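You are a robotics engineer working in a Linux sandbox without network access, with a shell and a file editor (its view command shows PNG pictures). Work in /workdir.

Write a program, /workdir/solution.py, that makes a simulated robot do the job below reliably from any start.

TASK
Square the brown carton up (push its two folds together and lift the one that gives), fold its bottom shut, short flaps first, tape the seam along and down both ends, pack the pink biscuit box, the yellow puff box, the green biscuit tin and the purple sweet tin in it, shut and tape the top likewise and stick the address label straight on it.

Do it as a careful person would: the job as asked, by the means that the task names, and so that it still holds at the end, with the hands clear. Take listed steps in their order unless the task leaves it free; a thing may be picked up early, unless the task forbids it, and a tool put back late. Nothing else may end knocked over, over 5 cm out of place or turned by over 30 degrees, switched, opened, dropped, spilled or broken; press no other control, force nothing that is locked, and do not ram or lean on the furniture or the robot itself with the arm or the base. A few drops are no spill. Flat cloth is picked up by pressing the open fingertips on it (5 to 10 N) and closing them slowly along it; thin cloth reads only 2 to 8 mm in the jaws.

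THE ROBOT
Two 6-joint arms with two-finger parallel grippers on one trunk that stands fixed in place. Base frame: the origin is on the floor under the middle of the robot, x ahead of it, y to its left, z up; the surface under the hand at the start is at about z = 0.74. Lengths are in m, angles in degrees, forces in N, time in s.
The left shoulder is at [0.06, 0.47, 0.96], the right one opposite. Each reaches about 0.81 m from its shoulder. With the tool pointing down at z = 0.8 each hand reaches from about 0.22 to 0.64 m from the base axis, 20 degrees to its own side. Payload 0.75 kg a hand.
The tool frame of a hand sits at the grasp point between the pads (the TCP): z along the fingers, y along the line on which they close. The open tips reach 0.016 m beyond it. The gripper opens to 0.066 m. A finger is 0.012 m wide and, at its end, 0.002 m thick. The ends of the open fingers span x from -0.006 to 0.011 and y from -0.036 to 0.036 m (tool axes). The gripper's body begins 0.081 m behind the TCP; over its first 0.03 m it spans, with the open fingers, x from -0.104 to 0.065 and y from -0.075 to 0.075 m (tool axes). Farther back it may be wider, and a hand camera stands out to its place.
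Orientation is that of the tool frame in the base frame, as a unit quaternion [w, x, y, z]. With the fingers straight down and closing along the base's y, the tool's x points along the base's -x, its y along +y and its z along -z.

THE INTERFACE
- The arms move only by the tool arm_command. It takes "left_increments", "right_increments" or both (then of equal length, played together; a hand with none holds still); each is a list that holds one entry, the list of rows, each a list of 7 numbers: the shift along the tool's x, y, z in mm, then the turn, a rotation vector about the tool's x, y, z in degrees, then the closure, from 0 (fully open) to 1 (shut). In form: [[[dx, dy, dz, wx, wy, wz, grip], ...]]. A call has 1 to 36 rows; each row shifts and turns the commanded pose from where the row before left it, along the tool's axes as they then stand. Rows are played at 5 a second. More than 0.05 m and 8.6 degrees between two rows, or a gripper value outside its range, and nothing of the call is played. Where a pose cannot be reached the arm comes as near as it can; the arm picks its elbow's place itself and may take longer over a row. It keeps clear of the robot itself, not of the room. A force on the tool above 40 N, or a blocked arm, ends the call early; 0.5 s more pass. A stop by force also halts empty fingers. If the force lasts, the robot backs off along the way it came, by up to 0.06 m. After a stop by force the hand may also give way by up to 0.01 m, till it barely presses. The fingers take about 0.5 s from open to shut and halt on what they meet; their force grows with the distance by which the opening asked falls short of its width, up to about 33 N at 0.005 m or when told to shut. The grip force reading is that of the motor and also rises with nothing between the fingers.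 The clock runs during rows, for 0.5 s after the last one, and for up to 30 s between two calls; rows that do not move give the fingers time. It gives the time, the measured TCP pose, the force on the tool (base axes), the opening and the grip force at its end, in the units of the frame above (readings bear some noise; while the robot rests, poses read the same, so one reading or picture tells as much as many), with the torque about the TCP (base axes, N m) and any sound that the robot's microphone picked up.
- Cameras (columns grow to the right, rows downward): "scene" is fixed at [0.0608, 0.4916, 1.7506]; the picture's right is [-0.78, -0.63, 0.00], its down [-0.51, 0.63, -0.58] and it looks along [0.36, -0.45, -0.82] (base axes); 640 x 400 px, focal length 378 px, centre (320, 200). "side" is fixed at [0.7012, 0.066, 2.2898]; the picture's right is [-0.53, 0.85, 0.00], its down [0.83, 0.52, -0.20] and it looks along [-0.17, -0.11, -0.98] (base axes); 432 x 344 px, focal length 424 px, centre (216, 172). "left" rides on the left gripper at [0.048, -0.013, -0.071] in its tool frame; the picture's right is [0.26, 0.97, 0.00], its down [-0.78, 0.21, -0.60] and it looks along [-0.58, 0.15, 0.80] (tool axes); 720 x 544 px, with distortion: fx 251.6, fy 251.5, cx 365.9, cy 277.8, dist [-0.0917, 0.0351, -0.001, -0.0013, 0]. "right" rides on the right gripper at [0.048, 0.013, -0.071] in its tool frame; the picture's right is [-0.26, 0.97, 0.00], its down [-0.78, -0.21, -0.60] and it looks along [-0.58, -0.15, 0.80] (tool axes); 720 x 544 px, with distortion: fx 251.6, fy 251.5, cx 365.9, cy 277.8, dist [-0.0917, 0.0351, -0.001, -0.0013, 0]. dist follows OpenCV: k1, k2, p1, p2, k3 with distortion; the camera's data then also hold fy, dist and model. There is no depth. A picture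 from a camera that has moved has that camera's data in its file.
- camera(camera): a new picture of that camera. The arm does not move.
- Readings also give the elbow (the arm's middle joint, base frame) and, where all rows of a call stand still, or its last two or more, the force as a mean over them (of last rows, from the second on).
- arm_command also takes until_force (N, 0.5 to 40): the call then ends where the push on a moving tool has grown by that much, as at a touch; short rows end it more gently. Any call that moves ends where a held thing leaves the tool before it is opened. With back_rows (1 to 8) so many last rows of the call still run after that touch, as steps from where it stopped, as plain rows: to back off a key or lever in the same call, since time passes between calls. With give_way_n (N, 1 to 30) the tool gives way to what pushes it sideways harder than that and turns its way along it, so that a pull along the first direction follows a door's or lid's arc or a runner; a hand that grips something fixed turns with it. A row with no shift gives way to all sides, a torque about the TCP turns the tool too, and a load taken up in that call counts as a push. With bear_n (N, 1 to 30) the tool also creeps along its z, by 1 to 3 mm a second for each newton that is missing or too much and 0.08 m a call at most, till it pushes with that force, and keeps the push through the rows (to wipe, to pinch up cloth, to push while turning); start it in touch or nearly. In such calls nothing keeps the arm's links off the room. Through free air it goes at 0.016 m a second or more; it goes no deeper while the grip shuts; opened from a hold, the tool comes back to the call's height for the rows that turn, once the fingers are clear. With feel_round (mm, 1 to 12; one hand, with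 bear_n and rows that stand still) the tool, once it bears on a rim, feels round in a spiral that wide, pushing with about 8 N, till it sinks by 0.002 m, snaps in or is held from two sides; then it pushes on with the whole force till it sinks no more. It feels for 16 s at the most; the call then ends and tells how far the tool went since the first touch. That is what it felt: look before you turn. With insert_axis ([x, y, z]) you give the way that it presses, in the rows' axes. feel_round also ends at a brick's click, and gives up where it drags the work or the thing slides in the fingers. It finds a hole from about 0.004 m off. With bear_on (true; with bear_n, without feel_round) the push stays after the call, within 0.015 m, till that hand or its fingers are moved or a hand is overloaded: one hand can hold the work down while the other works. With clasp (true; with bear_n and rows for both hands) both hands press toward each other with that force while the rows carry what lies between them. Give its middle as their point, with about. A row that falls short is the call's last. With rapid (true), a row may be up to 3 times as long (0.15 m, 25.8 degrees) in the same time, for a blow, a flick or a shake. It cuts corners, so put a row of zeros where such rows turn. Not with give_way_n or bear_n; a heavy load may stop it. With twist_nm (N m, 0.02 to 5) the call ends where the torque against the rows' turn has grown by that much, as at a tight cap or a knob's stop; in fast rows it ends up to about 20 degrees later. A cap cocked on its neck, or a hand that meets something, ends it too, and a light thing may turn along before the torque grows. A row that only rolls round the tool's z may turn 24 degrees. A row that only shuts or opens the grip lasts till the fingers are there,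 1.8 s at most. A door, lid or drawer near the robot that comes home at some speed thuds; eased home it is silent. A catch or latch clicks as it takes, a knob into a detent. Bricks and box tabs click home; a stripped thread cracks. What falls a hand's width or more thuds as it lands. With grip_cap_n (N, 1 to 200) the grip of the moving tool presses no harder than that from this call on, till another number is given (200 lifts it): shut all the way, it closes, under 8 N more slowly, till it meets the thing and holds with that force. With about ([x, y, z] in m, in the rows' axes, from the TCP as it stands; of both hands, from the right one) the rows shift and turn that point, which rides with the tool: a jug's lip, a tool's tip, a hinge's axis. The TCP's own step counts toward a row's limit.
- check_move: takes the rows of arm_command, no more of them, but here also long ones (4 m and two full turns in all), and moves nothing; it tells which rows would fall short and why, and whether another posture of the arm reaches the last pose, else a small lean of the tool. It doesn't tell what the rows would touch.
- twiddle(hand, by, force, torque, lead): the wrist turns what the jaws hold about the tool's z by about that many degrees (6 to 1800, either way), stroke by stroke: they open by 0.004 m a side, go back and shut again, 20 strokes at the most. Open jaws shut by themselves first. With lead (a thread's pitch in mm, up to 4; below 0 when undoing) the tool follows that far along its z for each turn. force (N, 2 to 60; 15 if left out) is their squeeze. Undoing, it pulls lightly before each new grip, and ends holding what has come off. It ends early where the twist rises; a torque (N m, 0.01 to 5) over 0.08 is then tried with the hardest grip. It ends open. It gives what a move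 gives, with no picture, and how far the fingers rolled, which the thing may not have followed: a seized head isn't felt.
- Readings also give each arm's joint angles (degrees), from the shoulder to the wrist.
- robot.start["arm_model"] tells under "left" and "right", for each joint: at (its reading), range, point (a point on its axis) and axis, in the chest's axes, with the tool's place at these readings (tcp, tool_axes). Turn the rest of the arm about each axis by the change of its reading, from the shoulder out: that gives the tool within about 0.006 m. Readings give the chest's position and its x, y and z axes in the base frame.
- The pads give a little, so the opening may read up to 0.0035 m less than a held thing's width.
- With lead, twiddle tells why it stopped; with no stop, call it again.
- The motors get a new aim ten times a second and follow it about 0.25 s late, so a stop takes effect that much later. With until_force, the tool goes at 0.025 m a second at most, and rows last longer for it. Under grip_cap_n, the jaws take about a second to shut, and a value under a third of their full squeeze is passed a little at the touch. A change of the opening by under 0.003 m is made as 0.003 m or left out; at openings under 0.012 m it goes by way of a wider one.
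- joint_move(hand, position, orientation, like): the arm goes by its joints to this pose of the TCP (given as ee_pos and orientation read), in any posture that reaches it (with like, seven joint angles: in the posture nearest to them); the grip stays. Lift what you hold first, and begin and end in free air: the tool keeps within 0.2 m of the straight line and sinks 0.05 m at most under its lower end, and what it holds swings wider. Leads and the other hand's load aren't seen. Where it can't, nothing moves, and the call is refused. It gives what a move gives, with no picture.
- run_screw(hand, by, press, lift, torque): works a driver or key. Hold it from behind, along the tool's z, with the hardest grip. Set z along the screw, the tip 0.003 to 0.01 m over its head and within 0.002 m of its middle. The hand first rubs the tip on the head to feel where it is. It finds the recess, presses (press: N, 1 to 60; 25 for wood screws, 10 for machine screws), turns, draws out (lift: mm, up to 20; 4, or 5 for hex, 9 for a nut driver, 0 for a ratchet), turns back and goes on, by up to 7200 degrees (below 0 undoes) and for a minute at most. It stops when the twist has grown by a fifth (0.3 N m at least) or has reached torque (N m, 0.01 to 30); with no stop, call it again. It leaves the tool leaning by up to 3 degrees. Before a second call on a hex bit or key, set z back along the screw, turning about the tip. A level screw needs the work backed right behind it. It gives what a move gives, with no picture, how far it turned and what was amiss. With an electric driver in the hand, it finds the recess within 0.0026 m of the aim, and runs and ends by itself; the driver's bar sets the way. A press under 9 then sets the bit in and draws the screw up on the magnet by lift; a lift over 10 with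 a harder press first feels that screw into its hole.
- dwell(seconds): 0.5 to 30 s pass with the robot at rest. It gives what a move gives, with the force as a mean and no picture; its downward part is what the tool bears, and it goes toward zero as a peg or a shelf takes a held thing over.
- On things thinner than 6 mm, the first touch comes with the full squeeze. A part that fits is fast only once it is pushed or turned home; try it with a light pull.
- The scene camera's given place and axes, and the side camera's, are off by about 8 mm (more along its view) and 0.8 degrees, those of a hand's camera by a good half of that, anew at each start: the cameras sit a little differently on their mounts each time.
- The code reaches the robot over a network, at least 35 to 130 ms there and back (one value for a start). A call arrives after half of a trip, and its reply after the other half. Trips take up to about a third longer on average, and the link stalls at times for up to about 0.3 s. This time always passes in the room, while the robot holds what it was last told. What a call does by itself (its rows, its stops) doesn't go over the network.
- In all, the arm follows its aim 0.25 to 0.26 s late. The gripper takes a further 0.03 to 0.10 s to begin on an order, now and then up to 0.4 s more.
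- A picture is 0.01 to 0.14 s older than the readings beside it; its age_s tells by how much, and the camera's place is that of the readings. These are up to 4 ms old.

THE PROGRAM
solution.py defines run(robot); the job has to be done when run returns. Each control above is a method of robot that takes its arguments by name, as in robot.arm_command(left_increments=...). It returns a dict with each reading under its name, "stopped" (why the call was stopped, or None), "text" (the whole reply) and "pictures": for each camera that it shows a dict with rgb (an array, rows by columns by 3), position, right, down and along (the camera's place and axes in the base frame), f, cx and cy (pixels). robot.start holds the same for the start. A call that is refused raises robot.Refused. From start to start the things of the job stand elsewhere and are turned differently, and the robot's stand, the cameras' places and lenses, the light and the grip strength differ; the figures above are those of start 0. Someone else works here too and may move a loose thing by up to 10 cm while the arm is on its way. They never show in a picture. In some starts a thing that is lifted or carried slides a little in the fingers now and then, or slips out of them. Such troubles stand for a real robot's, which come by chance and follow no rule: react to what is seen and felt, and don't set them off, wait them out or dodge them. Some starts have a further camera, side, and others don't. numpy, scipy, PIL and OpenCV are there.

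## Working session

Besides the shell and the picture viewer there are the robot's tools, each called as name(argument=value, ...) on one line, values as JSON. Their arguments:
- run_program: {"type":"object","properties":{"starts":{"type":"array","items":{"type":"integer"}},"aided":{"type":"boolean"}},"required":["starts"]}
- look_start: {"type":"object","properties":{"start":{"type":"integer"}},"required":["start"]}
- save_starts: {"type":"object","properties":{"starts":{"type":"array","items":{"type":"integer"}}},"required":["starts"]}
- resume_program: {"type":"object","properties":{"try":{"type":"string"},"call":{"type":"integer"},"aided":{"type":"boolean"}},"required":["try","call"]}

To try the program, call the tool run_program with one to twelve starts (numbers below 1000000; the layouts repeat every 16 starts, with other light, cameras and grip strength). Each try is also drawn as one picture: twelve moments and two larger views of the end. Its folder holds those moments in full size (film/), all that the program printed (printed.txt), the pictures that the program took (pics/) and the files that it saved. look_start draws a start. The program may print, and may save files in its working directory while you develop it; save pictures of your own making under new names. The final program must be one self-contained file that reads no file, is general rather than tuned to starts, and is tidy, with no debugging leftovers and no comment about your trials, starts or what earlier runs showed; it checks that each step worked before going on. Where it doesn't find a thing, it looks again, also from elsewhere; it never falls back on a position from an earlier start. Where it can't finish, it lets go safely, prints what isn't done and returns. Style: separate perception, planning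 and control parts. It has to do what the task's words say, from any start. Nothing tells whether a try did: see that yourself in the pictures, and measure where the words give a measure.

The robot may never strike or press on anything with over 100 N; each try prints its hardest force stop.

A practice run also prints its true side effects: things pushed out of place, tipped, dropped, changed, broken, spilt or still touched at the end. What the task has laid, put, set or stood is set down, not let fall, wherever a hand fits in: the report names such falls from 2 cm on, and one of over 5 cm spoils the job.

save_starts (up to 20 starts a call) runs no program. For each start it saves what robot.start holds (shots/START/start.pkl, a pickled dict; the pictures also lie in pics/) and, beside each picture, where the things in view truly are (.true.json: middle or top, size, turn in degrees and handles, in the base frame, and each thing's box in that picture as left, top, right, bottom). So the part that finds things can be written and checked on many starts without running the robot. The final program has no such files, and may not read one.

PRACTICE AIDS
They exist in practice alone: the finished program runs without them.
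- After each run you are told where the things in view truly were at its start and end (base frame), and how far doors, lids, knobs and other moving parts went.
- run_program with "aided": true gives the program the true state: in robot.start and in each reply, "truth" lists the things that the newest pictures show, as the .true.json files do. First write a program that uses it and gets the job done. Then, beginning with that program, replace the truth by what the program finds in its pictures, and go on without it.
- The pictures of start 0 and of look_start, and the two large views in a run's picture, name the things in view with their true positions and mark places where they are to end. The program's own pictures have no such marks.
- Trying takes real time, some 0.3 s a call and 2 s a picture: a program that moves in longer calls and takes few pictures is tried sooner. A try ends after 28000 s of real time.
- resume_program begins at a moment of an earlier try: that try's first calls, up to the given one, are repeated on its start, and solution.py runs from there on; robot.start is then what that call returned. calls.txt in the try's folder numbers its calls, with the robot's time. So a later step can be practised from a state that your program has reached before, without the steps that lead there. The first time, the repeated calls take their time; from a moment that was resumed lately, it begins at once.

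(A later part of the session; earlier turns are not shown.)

```bash
cd /workdir/dev; sed -n 250,316p d_job.py; cat c_control.py z_run.py
```

```text
    # ---- shutting

    def fold_short_flaps(self):
        """Fold the short flaps in, crease them against their walls, and by that grip set the carton aslant."""
        body, rim = self.body, self.see_carton().rim

        def pushing(hand, angle, radius=0.047, off=CARD):
            return within_reach(hand, rim @ over_short_wall(hand, *on_flap(angle, radius, off)))

        body.approach(0.1, BOTH_OPEN, **both(lambda h: [pushing(h, 0, 0.11, 0.035), pushing(h, 0, 0.055, 0.02), pushing(h, 80)]))
        for start, inward, down in ((0, 3, 0), (40, 1, 2)):
            self.push_both(rim, (0, -inward, -down), (0, inward, -down))
            body.move(0.05, **both(lambda h: [pushing(h, start + step) for step in range(0, 41, 10)]))
        body.press(left=-3 * Z, right=-3 * Z)
        body.move(0.05, **both(lambda h: [rim @ over_short_wall(h, 0.045, -0.01), rim @ over_short_wall(h, 0.04, -0.03)]))
        body.press(left=0, right=0)
        shutting = [closure(opening) for opening in (0.05, 0.036, 0.024, 0.016, 0.011, 0.011)]
        body.hold(6, cap=200, left=shutting, right=shutting)

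        aslant = self.expect(Carton.standing(self.carton.stance, TAPING_PLACE, (*self.carton.flaps[:2], 95, 95))).rim
        lift = 0.012 if self.carton.stance == "bottom up" else 0.002
        way = [raised(blend(rim, aslant, t), lift) for t in np.linspace(0, 1, 6)] + [aslant]
        body.move(0.07, **both(lambda h: [frame @ over_short_wall(h, 0.04, -0.03) for frame in way]))
        body.hold(4, left=OPEN, right=OPEN)
        body.move(0.1, **both(lambda h: [within_reach(h, aslant @ over_short_wall(h, *place), 0.585)
                                         for place in ((0.05, 0.01), (0.03, 0.11))]))
        near, far = self.carton.flaps[:2]
        carton = self.see_carton(*(self.carton.with_flaps(near, far, *short) for short in ((10, 95), (95, 10))))
        require(min(carton.flaps[2:]) > 60, "a short flap stands open")

    def fold_long_flaps(self):
        body, rim = self.body, self.carton.rim
        off = 0.022 + FLAP * sind(max(0, -min(self.carton.flaps[:2])))
        body.approach(0.1, BOTH_POINTED, **both(lambda h: [
            within_reach(h, rim @ on_long_flap(h, *place)) for place in ((0, 0.105, off), (0, 0.048, off), (0,), (95,))]))
        for start, end, inward, down in ((0, 0, 4, 0), (0, 40, 6, 2), (40, 70, 3, 6), (70, 95, 0, 9)):
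            self.push_both(rim, (-inward, 0, -down), (inward, 0, -down))
            body.move(0.05, **both(lambda h: [rim @ on_long_flap(h, a) for a in np.linspace(start, end, 5)]))
        body.press(left=0, right=0)
        body.move(0.1, **both(lambda h: [rim @ on_long_flap(h, 60), rim @ on_long_flap(h, 30),
                                         rim @ shifted(on_long_flap(h, 25), (0, 0.05 * SIDE[h], 0.06))]))
        self.expect(self.carton.with_flaps(45, 45, 95, 95))
        carton = self.see_carton(*(self.carton.with_flaps(*long, 95, 95) for long in ((0, 45), (45, 0))), spread=(3, 12, 12, 0, 0))
        require(min(carton.flaps[:2]) > 18, "a long flap stands open")

    def tape_seam(self):
        body, shut = self.body, (90, 90, 95, 95)
        rim = self.see_carton(self.carton.with_flaps(45, 45, 95, 95), spread=(3, 12, 12, 0, 0)).rim
        body.approach(0.1, {"left": OPEN}, left=[rim @ astride_seam(up) for up in (0.09, 0.03, 0)])
        body.press(left=-12 * Z)
        body.move(0.05, left=rim @ astride_seam(0))
        require((self.left.pose - self.left.goal)[2, 3] < 0.014, "the long flaps do not go down")
        self.expect(self.carton.with_flaps(*shut))
        rim = self.see_carton(spread=(2, 0, 0, 0, 0), hands=["right"]).rim
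        self.take_gun()
        self.run_tape(rim)
        self.put_gun_back()
        if not self.seam_is_taped():
            self.lanes.rotate(-1)
            raise Trouble("the tape does not cover the seam and both ends")

    def take_gun(self):
        body, right = self.body, self.right
        for _ in range(3):
            gun = self.see_thing(GUN)
            grasp, above = gun_grasp(gun, right.offsets)
            raising = gun_raising(shifted(gun, -0.05 * X))


# ======================================================================
# Control
# ======================================================================

ROW_TIME, ROW_SHIFT, ROW_TURN, CALL_ROWS = 0.2, 0.042, 7.0, 36
FULL_OPENING = 0.066
JOINT_GIVE = np.array([0.9, 0.14, 0.15, 0.55, 0.55, 1.0])     # degrees per N m
JOINT_PLAY = np.array([0.06, 0.27, 0.27, 0.1, 0.17, 0.12])    # degrees, from friction
PLAY_PER_TORQUE = np.array([0, 0.06, 0, 0, 0, 0])
NO_LOAD = (0.0, np.zeros(3))
NOTHING = np.zeros((0, 3))
OPEN, SHUT = 0.0, 1.0
FINGERTIP = np.array((0.0025, 0, 0.017))


def closure(opening):
    return float(np.clip(1 - opening / FULL_OPENING, 0, 1))


def camera_mount(hand):
    s = SIDE[hand]
    axes = [[0.256 * s, -0.776, -0.5763], [0.9666, 0.2063 * s, 0.152 * s], [0.001 * s, -0.596, 0.803]]
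    return pose((0.048, -0.0133 * s, -0.0707), square_up(np.array(axes)))


class Arm:
    """One arm: its calibration, its last readings and the command that it holds."""

    def __init__(self, hand):
        self.hand = hand
        self.offsets = np.zeros(6)
        self.mount = camera_mount(hand)
        self.cast = np.zeros(2)
        self.blind = np.False_
        self.read = None
        self.aim = None
        self.command = None
        self.synced = False
        self.lean = np.zeros(6)
        self.grip = OPEN
        self.load = NO_LOAD
        self.held = NOTHING
        self.push = np.zeros(3)
        self.push_point = FINGERTIP
        self.width = FULL_OPENING

    def take_readings(self, reply):
        joints = np.array(reply[self.hand + "_joint angles"], float)[[0, 1, 3, 4, 5, 6]]
        J = jacobian(self.hand, joints)[:3]
        miss = np.array(reply[self.hand + "_ee_pos"]) - forward(self.hand, joints)[:3, 3]
        self.read = joints + np.degrees(J.T @ np.linalg.solve(J @ J.T + 0.01 * np.eye(3), miss))
        self.width = reply[self.hand + "_width"]

    @property
    def joints(self):
        return self.read + self.offsets

    @property
    def pose(self):
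        return forward(self.hand, self.joints)

    @property
    def goal(self):
        return forward(self.hand, self.aim)

    @property
    def outline(self):
        return np.vstack([HAND_OUTLINE, self.held])

    def command_for(self, q, lean):
        """The pose to command so that the soft joints come to rest at q."""
        torques = gravity_torques(self.hand, q, self.load)
        play = JOINT_PLAY + PLAY_PER_TORQUE * np.abs(torques)
        lever = forward(self.hand, q)[:3, :3] @ self.push_point
        torques = torques - jacobian(self.hand, q).T @ np.r_[self.push, np.cross(lever, self.push)]
        return forward(self.hand, q - self.offsets - JOINT_GIVE * torques + play * lean)

    def joints_along(self, poses):
        q, path = self.aim, []
        for T in poses:
            q = inverse(self.hand, T, q)
            if room_in_joints(q, self.offsets) < 0:
                raise Trouble(f"the {self.hand} hand cannot reach {np.round(T[:3, 3], 3)}")
            path.append(q)
        return path


def row_between(A, B, grip):
    D = inv(A) @ B
    return [*(D[:3, 3] * 1000).tolist(), *turn_of(D[:3, :3]).tolist(), float(grip)]


def rows_needed(A, B, speed):
    """How many rows the step takes at a speed in m/s; turns are slowed in proportion."""
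    step = min(ROW_SHIFT, speed * ROW_TIME)
    turn = min(ROW_TURN, 1.5 + 250 * step)
    return max(np.linalg.norm(B[:3, 3] - A[:3, 3]) / step, np.linalg.norm(turn_of(A[:3, :3].T @ B[:3, :3])) / turn)


def joint_rows(hand, route):
    rows = []
    for start, end in zip(route, route[1:]):
        poses = [forward(hand, q) for q in np.linspace(start, end, 9)]
        count = int(8 * max(rows_needed(A, B, 1.0) for A, B in zip(poses, poses[1:]))) + 1
        rows += list(np.linspace(start, end, count + 1)[1:])
    return rows


class Body:
    """Both arms and the link to the robot."""

    def __init__(self, robot):
        self.robot = robot
        self.arms = {hand: Arm(hand) for hand in SIDE}
        self.obstacles = {}
        self.heard = ""
        self.note(robot.start)

    def note(self, reply):
        self.heard += "".join(line for line in reply.get("text", "").splitlines() if line.startswith("heard"))
        for arm in self.arms.values():
            arm.take_readings(reply)
        return reply

    def other(self, hand):
        return self.arms["left" if hand == "right" else "right"]

    def views(self, *hands):
        self.play({hand: [self.arms[hand].aim] for hand in hands})
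        return [View(self.robot.camera(camera=hand)["pictures"][hand], self.arms[hand],
                     [at(self.other(hand).pose, HAND_OUTLINE)]) for hand in hands]

    def place(self, hand, T):
        """Go to a pose by a joint move, after which the commanded pose is known exactly."""
        arm = self.arms[hand]
        q = inverse(hand, T, arm.joints)
        lean = np.clip((q - arm.joints) / 0.3, -1, 1)
        command = arm.command_for(q, lean)
        x, y, z, w = Rotation.from_matrix(command[:3, :3]).as_quat()
        like = np.insert(q - arm.offsets, 2, 0.0)
        self.note(self.robot.joint_move(hand=hand, position=command[:3, 3].tolist(),
                                        orientation=[w, x, y, z], like=like.tolist()))
        arm.aim, arm.lean, arm.command, arm.synced = q, lean, command, True

    def resync(self, *hands):
        """In free air, renew the commanded pose of hands that were stopped."""
        for hand in hands:
            if not self.arms[hand].synced:
                self.place(hand, self.arms[hand].goal)

    def play(self, paths, grips=None, **options):
        """Play joint paths, one entry a row."""
        count = max(len(path) for path in paths.values())
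        steps = {}
        for hand, path in paths.items():
            arm = self.arms[hand]
            grip = (grips or {}).get(hand, arm.grip)
            grip = [grip] * count if np.isscalar(grip) else list(grip) + [grip[-1]] * count
            q, lean, steps[hand] = arm.aim, arm.lean, []
            for i in range(count):
                ahead = path[min(i, len(path) - 1)]
                lean, q = np.clip(lean + (ahead - q) / 0.15, -1, 1), ahead
                steps[hand].append((q, lean, arm.command_for(q, lean), grip[i]))
        while any(steps.values()):
            steps = self.split_long_rows(steps)
            count = len(next(iter(steps.values())))
            size = int(np.ceil(count / np.ceil(count / CALL_ROWS)))
            stopped, done = self.send({hand: s[:size] for hand, s in steps.items()}, options)
            if stopped and not self.only_card_gave_way(stopped):
                raise Trouble(stopped)
            steps = {hand: s[done:] for hand, s in steps.items()}

    def only_card_gave_way(self, stopped):
        """A flap that folds away between the fingers is reported like a lost load."""
        return "left the tool" in stopped and not any(len(arm.held) for arm in self.arms.values())

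    def split_long_rows(self, steps):
        before = {hand: (arm.aim, arm.lean, arm.command, arm.grip) for hand, arm in self.arms.items()}
        result = {hand: [] for hand in steps}
        for row in zip(*steps.values()):
            pairs = {hand: (before[hand], step) for hand, step in zip(steps, row)}
            parts = int(max(rows_needed(a[2], b[2], 1.0) for a, b in pairs.values()) / 1.17) + 1
            for hand, (a, b) in pairs.items():
                for t in np.arange(1, parts + 1) / parts:
                    result[hand].append((a[0] + (b[0] - a[0]) * t, b[1], blend(a[2], b[2], t), b[3]))
                before[hand] = b
        return result

    def send(self, steps, options):
        rows = {}
        for hand, part in steps.items():
            commands = [self.arms[hand].command] + [step[2] for step in part]
            rows[hand + "_increments"] = [[row_between(A, step[2], step[3]) for A, step in zip(commands, part)]]
        reply = self.note(self.robot.arm_command(**rows, **options))
        stopped = reply["stopped"] or ("out of reach" if "out of reach" in reply["text"] else None)
        done = len(part)
        digits = stopped.split("row ")[1].split()[0].strip(":,;") if "row " in (stopped or "") else ""
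        if digits.isdigit():
            done = int(np.clip(int(digits), 1, done))
        for hand, part in steps.items():
            arm = self.arms[hand]
            if stopped:
                self.follow_stop(arm, part, done - 1, stopped)
            else:
                arm.aim, arm.lean, arm.command, arm.grip = part[-1]
        return stopped, done

    def follow_stop(self, arm, part, row, why):
        """Work out where a stop has left the commanded pose."""
        measured = forward(arm.hand, arm.read)
        arm.grip, arm.lean = part[row][3], part[row][1]
        if "row's line" in why:
            line = [arm.command] + [step[2] for step in part]
            along = [blend(line[row], line[row + 1], t) for t in np.linspace(-2, 1, 61)]
            arm.command = min(along, key=lambda T: np.linalg.norm(T[:3, 3] - measured[:3, 3]))
        else:
            arm.command = arm.command_for(arm.joints, 0) if "left the tool" in why else measured
        arm.aim, arm.synced = arm.joints, False

    def move(self, speed, grips=None, **waypoints):
        """Straight tool moves through waypoints; with both hands the waypoints are passed together."""
        waypoints = {hand: [w] if isinstance(w, np.ndarray) else list(w) for hand, w in waypoints.items()}
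        last = {hand: self.arms[hand].goal for hand in waypoints}
        legs = [{hand: w[min(i, len(w) - 1)] for hand, w in waypoints.items()}
                for i in range(max(len(w) for w in waypoints.values()))]
        ends = [last] + legs
        lengths = [max(1e-6, *(rows_needed(a[h], b[h], speed) for h in a)) for a, b in zip(ends, legs)]
        lengths = [np.ceil(n) if n > 1.5 else n for n in lengths]
        marks = np.r_[0, np.cumsum(lengths)]
        poses = {hand: [] for hand in waypoints}
        for s in np.linspace(0, marks[-1], max(1, int(np.ceil(marks[-1] - 1e-3))) + 1)[1:]:
            i = min(len(legs) - 1, int(np.searchsorted(marks, s) - 1))
            for hand in poses:
                poses[hand].append(blend(ends[i][hand], legs[i][hand], (s - marks[i]) / lengths[i]))
        paths = {hand: self.arms[hand].joints_along(p) for hand, p in poses.items()}
        self.play(paths, grips)

    def swing(self, grips=None, **routes):
        """Free moves through joint waypoints."""
        paths = {hand: joint_rows(hand, [self.arms[hand].aim, *route]) for hand, route in routes.items()}
        self.play(paths, grips)

    def travel(self, grips=None, **targets):
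        """Go round all obstacles to joint angles, or to the first of some poses that are to be passed next."""
        self.resync(*targets)
        now = {hand: arm.aim for hand, arm in self.arms.items()}
        routes = {}
        for hand, target in targets.items():
            arm, other = self.arms[hand], self.other(hand)
            end = posture_for(hand, target, arm.aim, arm.offsets) if isinstance(target, list) else target
            obstacles = [*self.obstacles.values(), Obstacle(forward(other.hand, now[other.hand]), other.outline)]
            routes[hand] = find_route(hand, arm.outline, arm.aim, end, obstacles)
            now[hand] = end
        if len(routes) == 2 and pass_freely({hand: [self.arms[hand].aim, *route] for hand, route in routes.items()}):
            return self.swing(grips, **routes)
        for hand, route in routes.items():
            self.swing(grips, **{hand: route})

    def approach(self, speed, grips=None, **ways):
        """Travel to the first pose of each way and move through the second; the rest only choose the posture."""
        self.travel(grips, **ways)
        self.move(speed, **{hand: way[1] for hand, way in ways.items()})

    def press(self, **forces):
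        """Set the force with which hands bear on what they touch in the next moves."""
        for hand, force in forces.items():
            self.arms[hand].push = np.zeros(3) + force

    def hold(self, rows=1, cap=None, **grips):
        """Stand still and work the fingers."""
        self.play({hand: [self.arms[hand].aim] * rows for hand in grips}, grips, **({"grip_cap_n": cap} if cap else {}))

    def feel_down(self, *hands):
        """Lower hands step by step till they meet a surface. Returns how far each has sunk."""
        start = {hand: self.arms[hand].goal[2, 3] for hand in hands}
        moving = list(hands)
        for _ in range(9):
            before = {hand: self.arms[hand].pose[2, 3] for hand in moving}
            self.move(0.02, **{hand: shifted(self.arms[hand].goal, -0.0025 * Z) for hand in moving})
            moving = [hand for hand in moving if before[hand] - self.arms[hand].pose[2, 3] > 0.0011]
            if not moving:
                return {hand: start[hand] - self.arms[hand].pose[2, 3] for hand in hands}
        raise Trouble("the fingertips meet nothing")


def run(robot):
    job = Job(robot)
    steps = job.steps()
    for number, (what, step) in enumerate(steps):
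        for _ in range(3):
            try:
                step()
                break
            except (Trouble, robot.Refused) as trouble:
                print(f"Trouble in trying to {what}: {trouble}")
                with suppress(Trouble, robot.Refused):
                    job.let_go()
        else:
            print("Not done:", "; ".join(what for what, _ in steps[number:]))
            return
    print("The carton is packed, taped and labelled.")
```

```bash
cd /workdir/dev; cat a_geom.py b_zplan.py
```

```text
from collections import deque
from contextlib import suppress
from functools import partial
from itertools import cycle

import numpy as np
import cv2
from scipy.ndimage import map_coordinates
from scipy.optimize import least_squares
from scipy.spatial.transform import Rotation

# ======================================================================
# Geometry and kinematics
# ======================================================================

X, Y, Z = np.eye(3)
SIDE = {"left": 1, "right": -1}
TABLE = 0.74
JOINT_RANGE = np.array([[-175, 175], [-104, 70], [2, 178], [-175, 175], [-105, 126], [-175, 175]], float)
UPPER_ARM, UPPER_ARM_BEND = np.hypot(0.3, 0.06), np.arctan2(0.06, 0.3)
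FOREARM, HAND_LENGTH = 0.3, 0.2
TIP = 0.016


class Trouble(Exception):
    """A step of the job cannot be done or did not work."""


def unit(v):
    v = np.asarray(v, float)
    return v / np.linalg.norm(v)


def sind(deg):
    return np.sin(np.radians(deg))


def cosd(deg):
    return np.cos(np.radians(deg))


def wrap(deg, period=360.0):
    return (deg + period / 2) % period - period / 2


def heading(v):
    return np.degrees(np.arctan2(v[1], v[0]))


def rot_x(deg):
    c, s = cosd(deg), sind(deg)
    return np.array([[1, 0, 0], [0, c, -s], [0, s, c]])


def rot_y(deg):
    c, s = cosd(deg), sind(deg)
    return np.array([[c, 0, s], [0, 1, 0], [-s, 0, c]])


def rot_z(deg):
    c, s = cosd(deg), sind(deg)
    return np.array([[c, -s, 0], [s, c, 0], [0, 0, 1]])


def rot_vec(degrees):
    return cv2.Rodrigues(np.radians(np.asarray(degrees, float)))[0]


def turn_of(R):
    """Rotation vector of a matrix, in degrees."""
    return np.degrees(Rotation.from_matrix(R).as_rotvec())


def pose(p=(0, 0, 0), R=None):
    T = np.eye(4)
    T[:3, 3] = p
    if R is not None:
        T[:3, :3] = R
    return T


def flat_pose(x, y, yaw, z=TABLE):
    return pose((x, y, z), rot_z(yaw))


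def small_pose(v):
    """Pose from a shift in mm and a rotation vector in degrees."""
    return pose(np.asarray(v[:3]) / 1000, rot_vec(v[3:6]))


def inv(T):
    return pose(-T[:3, :3].T @ T[:3, 3], T[:3, :3].T)


def at(T, points):
    return np.asarray(points, float) @ T[:3, :3].T + T[:3, 3]


def shifted(T, d):
    return pose(T[:3, 3] + np.asarray(d, float), T[:3, :3])


def about(point, R):
    """The motion that turns by R about a point."""
    point = np.asarray(point, float)
    return pose(point - R @ point, R)


def blend(A, B, t):
    R = A[:3, :3] @ rot_vec(turn_of(A[:3, :3].T @ B[:3, :3]) * t)
    return pose(A[:3, 3] * (1 - t) + B[:3, 3] * t, R)


def square_up(R):
    u, _, v = np.linalg.svd(R)
    return u @ v


def tool(azimuth, tilt, roll=0.0):
    """Fingers leaning by tilt from straight down toward azimuth; at roll 0 the camera is on the low side."""
    return rot_z(azimuth) @ rot_y(180 - tilt) @ rot_z(roll)


def tip_pose(point, R):
    """The tool pose that has the middle of the fingertips at a point."""
    return pose(np.asarray(point, float) - TIP * R[:, 2], R)


def shoulder(hand):
    return np.array([0.06, 0.47 * SIDE[hand], 0.96])


def arm_frames(hand, q):
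    """Shoulder, elbow, wrist and TCP, and the frame after each joint."""
    s = SIDE[hand]
    R1 = rot_z(-s * q[0])
    R2 = R1 @ rot_y(q[1])
    R3 = R2 @ rot_y(q[2])
    R4 = R3 @ rot_z(-s * q[3])
    R5 = R4 @ rot_y(q[4])
    R6 = R5 @ rot_z(-s * q[5])
    elbow = shoulder(hand) + R2 @ (0.06, 0, 0.3)
    wrist = elbow + FOREARM * R3[:, 2]
    return (shoulder(hand), elbow, wrist, wrist + HAND_LENGTH * R6[:, 2]), (R1, R2, R3, R4, R5, R6)


def forward(hand, q):
    points, frames = arm_frames(hand, q)
    return pose(points[3], frames[5])


def postures(hand, T):
    """The joint angles for a tool pose, with the wrist plain and flipped; none if the pose is too far."""
    s, R = SIDE[hand], T[:3, :3]
    w = T[:3, 3] - HAND_LENGTH * R[:, 2] - shoulder(hand)
    c = (w @ w - UPPER_ARM ** 2 - FOREARM ** 2) / (2 * UPPER_ARM * FOREARM)
    if abs(c) > 1:
        return []
    bend = np.arccos(c)
    lean = np.arctan2(np.hypot(w[0], w[1]), w[2]) - np.arctan2(FOREARM * np.sin(bend), UPPER_ARM + FOREARM * c)
    swing, lift, elbow = heading(w), np.degrees(lean - UPPER_ARM_BEND), np.degrees(bend + UPPER_ARM_BEND)
    M = (rot_z(swing) @ rot_y(lift + elbow)).T @ R
    pitch = np.degrees(np.arccos(np.clip(M[2, 2], -1, 1)))
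    return [np.array([-s * swing, lift, elbow, -s * heading(k * M[:2, 2]), k * pitch,
                      -s * heading((-k * M[2, 0], k * M[2, 1]))]) for k in (1, -1)]


def inverse(hand, T, near):
    return min(postures(hand, T), key=lambda q: np.abs(q - near).sum(), default=None)


def room_in_joints(q, offsets=0.0):
    """Degrees to the nearest joint limit; a nearly straight elbow counts as one."""
    if q is None:
        return -90.0
    q = q - offsets
    return float(min(np.min(q - JOINT_RANGE[:, 0]), np.min(JOINT_RANGE[:, 1] - q), q[2] - 18))


def jacobian(hand, q):
    (p0, p1, p2, p3), R = arm_frames(hand, q)
    s = SIDE[hand]
    axes = np.array([-s * R[0][:, 2], R[1][:, 1], R[2][:, 1], -s * R[3][:, 2], R[4][:, 1], -s * R[5][:, 2]])
    return np.vstack([np.cross(axes, p3 - np.array([p0, p0, p1, p2, p2, p2])).T, axes.T])


def gravity_torques(hand, q, load):
    """Joint torques from the arm's weight and a load (mass, place in the tool frame)."""
    (p0, p1, p2, p3), R = arm_frames(hand, q)
    J = jacobian(hand, q)
    masses = [(0.8, (p0 + p1) / 2 + 0.05 * R[1][:, 2], 2), (0.7, (p1 + p2) / 2, 3),
              (0.75, p2 + R[5] @ (-0.01, 0, 0.09), 6), (load[0], p3 + R[5] @ load[1], 6)]
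    torques = np.zeros(6)
    for mass, centre, joints in masses:
        weight = -9.81 * mass * Z
        torques[:joints] += (J.T @ np.r_[weight, np.cross(centre - p3, weight)])[:joints]
    return torques


# ======================================================================
# Planning: free routes
# ======================================================================

PARK = np.array([20, 0, 100, 0, 80, 20.0])
LOW_THINGS = FEEDER_TOP
CLEARANCE = 0.025
HAND_OUTLINE = np.array([(x, side * y, z) for side in (1, -1) for x, y, z in (
    (0.003, 0.012, 0.017), (0.003, 0.036, 0.017), (0.003, 0.05, -0.035),                                # fingers
    (0.033, 0.075, -0.081), (-0.033, 0.075, -0.081), (0.033, 0.075, -0.103), (-0.033, 0.075, -0.103),   # rail
    (0.065, 0.02, -0.07), (-0.06, 0.02, -0.085), (-0.115, 0.02, -0.089), (-0.115, 0.02, -0.15),         # camera, stalk
    (0.035, 0.035, -0.2), (-0.035, 0.035, -0.2))])                                                      # wrist


class Obstacle:
    """The box, or the upright drum, round some points that are given in a frame."""

    def __init__(self, frame, points, is_drum=False):
        self.into, self.is_drum = inv(frame), is_drum
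        low, high = np.min(points, axis=0), np.max(points, axis=0)
        self.centre, self.half = (low + high) / 2, (high - low) / 2

    def distance(self, points):
        local = np.abs(at(self.into, points) - self.centre)
        if self.is_drum:
            local[..., 0], local[..., 1] = np.hypot(local[..., 0], local[..., 1]), 0
        beyond = local - self.half
        return np.min(np.linalg.norm(np.maximum(beyond, 0), axis=-1) + np.minimum(beyond.max(axis=-1), 0), axis=-1)


def posture_for(hand, poses, present, offsets):
    """Joint angles for the first pose from which the others can be passed with room to spare."""
    def merit(start):
        q, room = start, room_in_joints(start, offsets)
        for A, B in zip(poses, poses[1:]):
            for t in np.linspace(0.125, 1, 8):
                if room > 0:
                    q, before = inverse(hand, blend(A, B, t), q), q
                    room = min(room, room_in_joints(q, offsets), 75 - np.abs(q - before).max() if q is not None else -90)
        return min(room, 10) - np.abs(start - present).sum() / 200, room

    best = max(postures(hand, poses[0]), key=merit, default=None)
    if best is None or merit(best)[1] <= 0:
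        raise Trouble(f"the {hand} hand cannot work from {np.round(poses[0][:3, 3], 3)}")
    return best


def outline_along(hand, outline, route, count=8):
    joints = np.vstack([route[:1]] + [np.linspace(a, b, count + 1)[1:] for a, b in zip(route, route[1:])])
    return np.array([at(forward(hand, q), outline) for q in joints])


def find_route(hand, outline, start, end, obstacles):
    """Joint waypoints to an end that keep clear of the low things, the trunk and the obstacles."""
    def intrusion(route):
        points = outline_along(hand, outline, route, 24 // (len(route) - 1))
        wrist = points[:, np.flatnonzero(HAND_OUTLINE[:, 2] == -HAND_LENGTH)].mean(axis=1)
        gaps = np.array([points[..., 2].min(axis=1) - LOW_THINGS, np.maximum(wrist[:, 0] - 0.17, wrist[:, 2] - 0.93),
                         points[..., 0].min(axis=1) - 0.08] + [obstacle.distance(points) for obstacle in obstacles])
        way = np.r_[0, np.cumsum(np.linalg.norm(np.diff(points[:, 0], axis=0), axis=1))]
        wanted = np.minimum(CLEARANCE, np.minimum(gaps[:, :1] + 0.1 * way, gaps[:, -1:] + 0.1 * (way[-1] - way)) - 0.004)
        return np.sum(np.maximum(wanted - gaps, 0))

    def cost(vias):
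        route = np.vstack([start, vias, end])
        inside = intrusion(route) + sum(max(0, 5 - room_in_joints(q)) for q in vias)
        return inside + 1e-4 * np.abs(np.diff(route, axis=0)).max(axis=1).sum(), inside

    if intrusion(np.array([start, end])) == 0:
        return [end]
    chance = np.random.default_rng(0)
    vias = np.linspace(start, end, 4)[1:3]
    least = cost(vias)
    for attempt in range(900):
        spread = np.array([10, 14, 14, 20, 20, 25]) * chance.choice([0.3, 1, 2])
        trial = vias + chance.normal(size=(chance.choice([1, 2]), 6)) * spread * (chance.random((2, 6)) < 0.5)
        if cost(trial) < least:
            vias, least = trial, cost(trial)
        if least[1] == 0 and attempt > 120:
            break
    if least[1] > 0.02:
        raise Trouble(f"the {hand} hand finds no free way")
    return [*vias, end]


def pass_freely(routes):
    """Whether the hands stay apart however they move along their routes."""
    left, right = (outline_along(hand, HAND_OUTLINE, np.array(routes[hand])).reshape(-1, 3) for hand in SIDE)
    return np.linalg.norm(left[:, None] - right, axis=2).min() > 0.06


# ======================================================================
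# Planning: hand poses for the work
# ======================================================================

END_WALL = HALF_LENGTH + CARD
STOP_OPENING = 0.005
ROLLER_RADIUS, OPENING_PER_TWIST = 0.011, 0.0003
ROLLER = pose((0.140, -0.051, -0.003), np.c_[(-cosd(55), -sind(55), 0), (0, 0, 1), (cosd(145), sind(145), 0)])
GUN_GRASP = pose((-0.040, -0.018, 0.001), tool(0, 0, 180))
GUN_DROOP = pose((-0.001, 0, 0), rot_z(-1.3))       # makes up for how the gun hangs in the fingers along a seam
GUN_NOSE = np.array((0.14, -0.051, -0.029))
GUN_LOAD = (0.42, at(inv(GUN_GRASP), (0.02, 0, 0)))
GUN_OUTLINE = np.vstack([block(inv(GUN_GRASP), (0.03, 0.03, 0.056), ROLLER[:3, 3]),
                         *(solid[::3] for solid in gun_shape(inv(GUN_GRASP)))])


def touch(point, R, contact=(0, 0, 0.017)):
    """The tool pose that has a point of the hand at a point."""
    return pose(np.asarray(point, float) - R @ contact, R)


def aim_tool(z, x):
    y = unit(np.cross(z, x))
    return np.c_[np.cross(y, unit(z)), y, unit(z)]


def raised(T, height):
    return shifted(T, height * Z)


def within_reach(hand, T, reach=0.578):
    """The pose leant about the fingertips toward the shoulder as far as the arm needs."""
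    tip = at(T, (0, 0, TIP))
    axis = unit(np.cross(-T[:3, 2], shoulder(hand) - tip))
    for lean in np.arange(0, 60, 0.5):
        leant = about(tip, rot_vec(axis * lean)) @ T
        if np.linalg.norm(at(leant, (0, 0, -HAND_LENGTH)) - shoulder(hand)) < reach:
            break
    return leant


def viewpoint(hand, target, azimuth, tilt, distance):
    """A pose from which the hand's camera sees a target past the fingers, leant further where the reach asks it."""
    R, eye = tool(azimuth, tilt), camera_mount(hand)[:3, 3]
    T = pose(np.asarray(target) - R @ (eye + distance * unit((-0.17, 0, 1))), R)
    axis = unit(np.cross(-T[:3, 2], shoulder(hand) - target))
    for lean in range(0, 60, 2):
        leant = about(target, rot_vec(axis * lean)) @ T
        if np.linalg.norm(at(leant, (0, 0, -HAND_LENGTH)) - shoulder(hand)) < 0.57:
            break
    return leant


# In the frame Carton.base, while the carton lies on a long wall:

def on_flat_carton(hand):
    return touch((-0.03, 0.14 * SIDE[hand] - HALF_WIDTH, 0.009), tool(0, 0), FINGERTIP)


def at_low_fold(tilt, up):
    """The left fingertips, one on the table and one just above it, as a stop for the fold that stays down."""
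    edge = (0.0025, -STOP_OPENING / 2 - 0.002, 0.017)
    return touch((0, END_WALL, (STOP_OPENING + 0.004) * sind(tilt) + up), tool(-90, tilt, -90), edge)


PLANTED, SKIMMING, LEANING = at_low_fold(23, 0), at_low_fold(23, 0.002), at_low_fold(38, 0.003)


def rising_fold(angle):
    """Where the right fold is once the short walls have risen by an angle."""
    return np.array([0, -HALF_LENGTH - 2 * HALF_WIDTH * cosd(angle), CARD + 2 * HALF_WIDTH * sind(angle)])


def in_rising_fold(angle, opening=0.02):
    """The inner right fingertip between the layers of that fold; the outer one, on the table, gives it its height."""
    return touch(rising_fold(angle), tool(90, 20, 90), (0.0025, opening / 2 + 0.002, 0.017))


def round_rising_fold(angle, up=0.0, opening=0.055, tilt=25):
    """The right hand with one finger beside that fold and one over it."""
    fold = rising_fold(angle)
    between = np.array([0, cosd(tilt), sind(tilt)])
    face = np.array([0, -sind(angle), -cosd(angle)]) if angle > 90 - tilt else -between
    height = fold[2] + CARD + up - opening / 2 * between[2]
    middle = np.linalg.solve(np.array([X, Z, face]), (0, height, CARD + (fold + opening / 2 * between) @ face))
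    return touch(middle, tool(90, tilt, 90), FINGERTIP)


# In the frame Carton.rim:

def pinching_short_flap(hand, shear):
    s = SIDE[hand]
    R = rot_y(-90).T @ tool(0, 58)
    return pose((0, s * HALF_LENGTH, 0), rot_z(-shear / 2)) @ pose((0.005, s * 0.002, 0.0315), R)


def on_flap(angle, radius, off=CARD):
    """How far inward and how far up from its hinge a point on a flap's outer face lies."""
    return radius * sind(angle) - off * cosd(angle), radius * cosd(angle) + off * sind(angle)


def over_short_wall(hand, inward, up):
    """Fingers open along the seam, the inner one at a place counted from the short flap's hinge."""
    s, R = SIDE[hand], tool(0, 15)
    inner = (0.0025, -s * (FULL_OPENING / 2 + 0.001), 0.017)
    return touch((0.022, s * (HALF_LENGTH - inward), up - SHORT_DROP), R, inner)


def on_long_flap(hand, angle, radius=0.052, off=CARD):
    """Shut fingertips on the outer face of a long flap; the left hand has the far one."""
    s = SIDE[hand]
    inward, up = on_flap(angle, radius, off)
    return touch((s * (HALF_WIDTH - inward), 0.002 * s, up), rot_y(12 * s) @ tool(-90 * s, 32, 90 - 90 * s))


def inside_long_flap(hand, angle, radius=0.055):
    """Shut fingertips on the inner face of a long flap that leans outward by an angle; the right hand has the far one."""
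    s = SIDE[hand]
    inward, up = on_flap(-angle, radius, -0.003)
    return touch((-s * (HALF_WIDTH - inward), 0.002 * s, up), rot_y(-10 * (hand == "right")) @ tool(-90 * s, 35, 0))


def astride_seam(up):
    return touch((0, 0.045, up), tool(-90, 42), (0.008, 0, 0.017))


def beside_seam(up):
    return touch((0.058, 0.055, up), aim_tool((-0.55, -0.35, -0.76), -X))


def with_roller(along, up, pitch, lean=0):
    """The hand's pose for a place of the gun's roller over the seam; a lean about the seam raises the wrist."""
    return pose((0, along, up), rot_y(lean) @ rot_z(90) @ rot_y(pitch)) @ inv(ROLLER) @ GUN_GRASP


def on_end_wall(hand, height, rise, roll, swing=0.0, off=0.0):
    """Shut fingertips on an end wall, the hand rising from them at an angle and rolled about the wall's normal."""
    s = SIDE[hand]
    R = rot_z(swing) @ rot_x(s * rise) @ rot_y(roll) @ tool(-90 * s, 90)
    return touch((0, s * (END_WALL + off + 0.002), height), R, FINGERTIP)


def laying_label(along, up, across=-0.031):
    return touch((across, along, up), tool(90, 62, 90), FINGERTIP)


def on_label(along, up, across=-0.031):
    return touch((across, along, up), tool(-90, 35), (0.008, 0, 0.017))


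# In the frames of the other things:

def pinching_label(along, up, tilt=55):
    return touch((along, 0, up), tool(0, tilt, 90), FINGERTIP)


def gripping_goods(name):
    return touch((0, 0, -0.016), tool(0, 12 * (name != TINS[1])), FINGERTIP)


def place_in_carton(name):
    """Where a thing's top is to end, in the frame Carton.rim: boxes side by side, and a tin on each."""
    side = 1 if name in (BOXES[0], TINS[0]) else -1
    floor = 0.005 - 2 * HALF_HEIGHT
    if name in BOXES:
        return pose((side * 0.032, 0, floor + BOX_SIZE[2] + 0.006), rot_y(-11 * side) @ rot_z(-90))
    return pose((side * 0.032, 0, floor + BOX_SIZE[2] + TIN_SIZE[2] + 0.005), rot_x(-5))


def carrying(grasp, over_carton):
    """The left hand's way from a grasp toward the carton: low over the other goods, and up before the flaps."""
    before_flaps = blend(grasp, over_carton, max(0, 1 - 0.19 / np.linalg.norm((over_carton - grasp)[:2, 3])))
    before_flaps[2, 3] = over_carton[2, 3]
    return [within_reach("left", T) for T in (raised(grasp, 0.055), before_flaps)]


def gun_raising(lying):
    """Hand poses that stand the gun up while its nose stays on the table."""
    nose = at(lying, GUN_NOSE)
    upright = pose(nose, rot_z(heading(lying[:3, 0]) / 2 + 145)) @ inv(ROLLER)
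    poses = []
    for t in np.linspace(0.1, 1, 13):
        R = blend(lying, upright, t)[:3, :3]
        poses.append(touch(nose + Z * 0.013 * np.sqrt(max(0, 1 - R[2, 2] ** 2)), R, GUN_NOSE) @ GUN_GRASP)
    return poses


def gun_grasp(gun, offsets):
    """The grasp of the lying gun's handle, leant as little as the wrist allows, and a pose above it."""
    for lean in range(6, 14):
        grasp = gun @ pose(GUN_GRASP[:3, 3], rot_x(lean) @ GUN_GRASP[:3, :3])
        if any(room_in_joints(flipped, offsets) > 3 for flipped in postures("right", grasp)[1:]):
            break
    return grasp, gun @ pose(GUN_GRASP[:3, 3], rot_x(lean + 6) @ GUN_GRASP[:3, :3]) @ pose(-0.13 * Z)


def roomiest(places, hand_poses, things):
    """The first place at which hands keep well clear of the things on the table, or else the clearest."""
    here = np.eye(4)
    handle, roll = gun_shape(here)
    obstacles = [Obstacle(things[GUN], handle), Obstacle(things[GUN], roll, True),
                 Obstacle(things[LABEL], [(-0.057, -0.06, -0.075), (0.086, 0.06, 0)]),
                 *(Obstacle(things[name], box_shape(here)[0]) for name in BOXES),
                 *(Obstacle(things[name], tin_shape(here)[0], True) for name in TINS)]
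    half_shut = HAND_OUTLINE * np.where(HAND_OUTLINE[:, 2:] > -0.04, (1, 0.55, 1), 1)
    points = np.vstack([at(T, half_shut) for T in hand_poses])
    return max(places, key=lambda place: min(0.018, *(o.distance(at(place, points)) for o in obstacles)))
```

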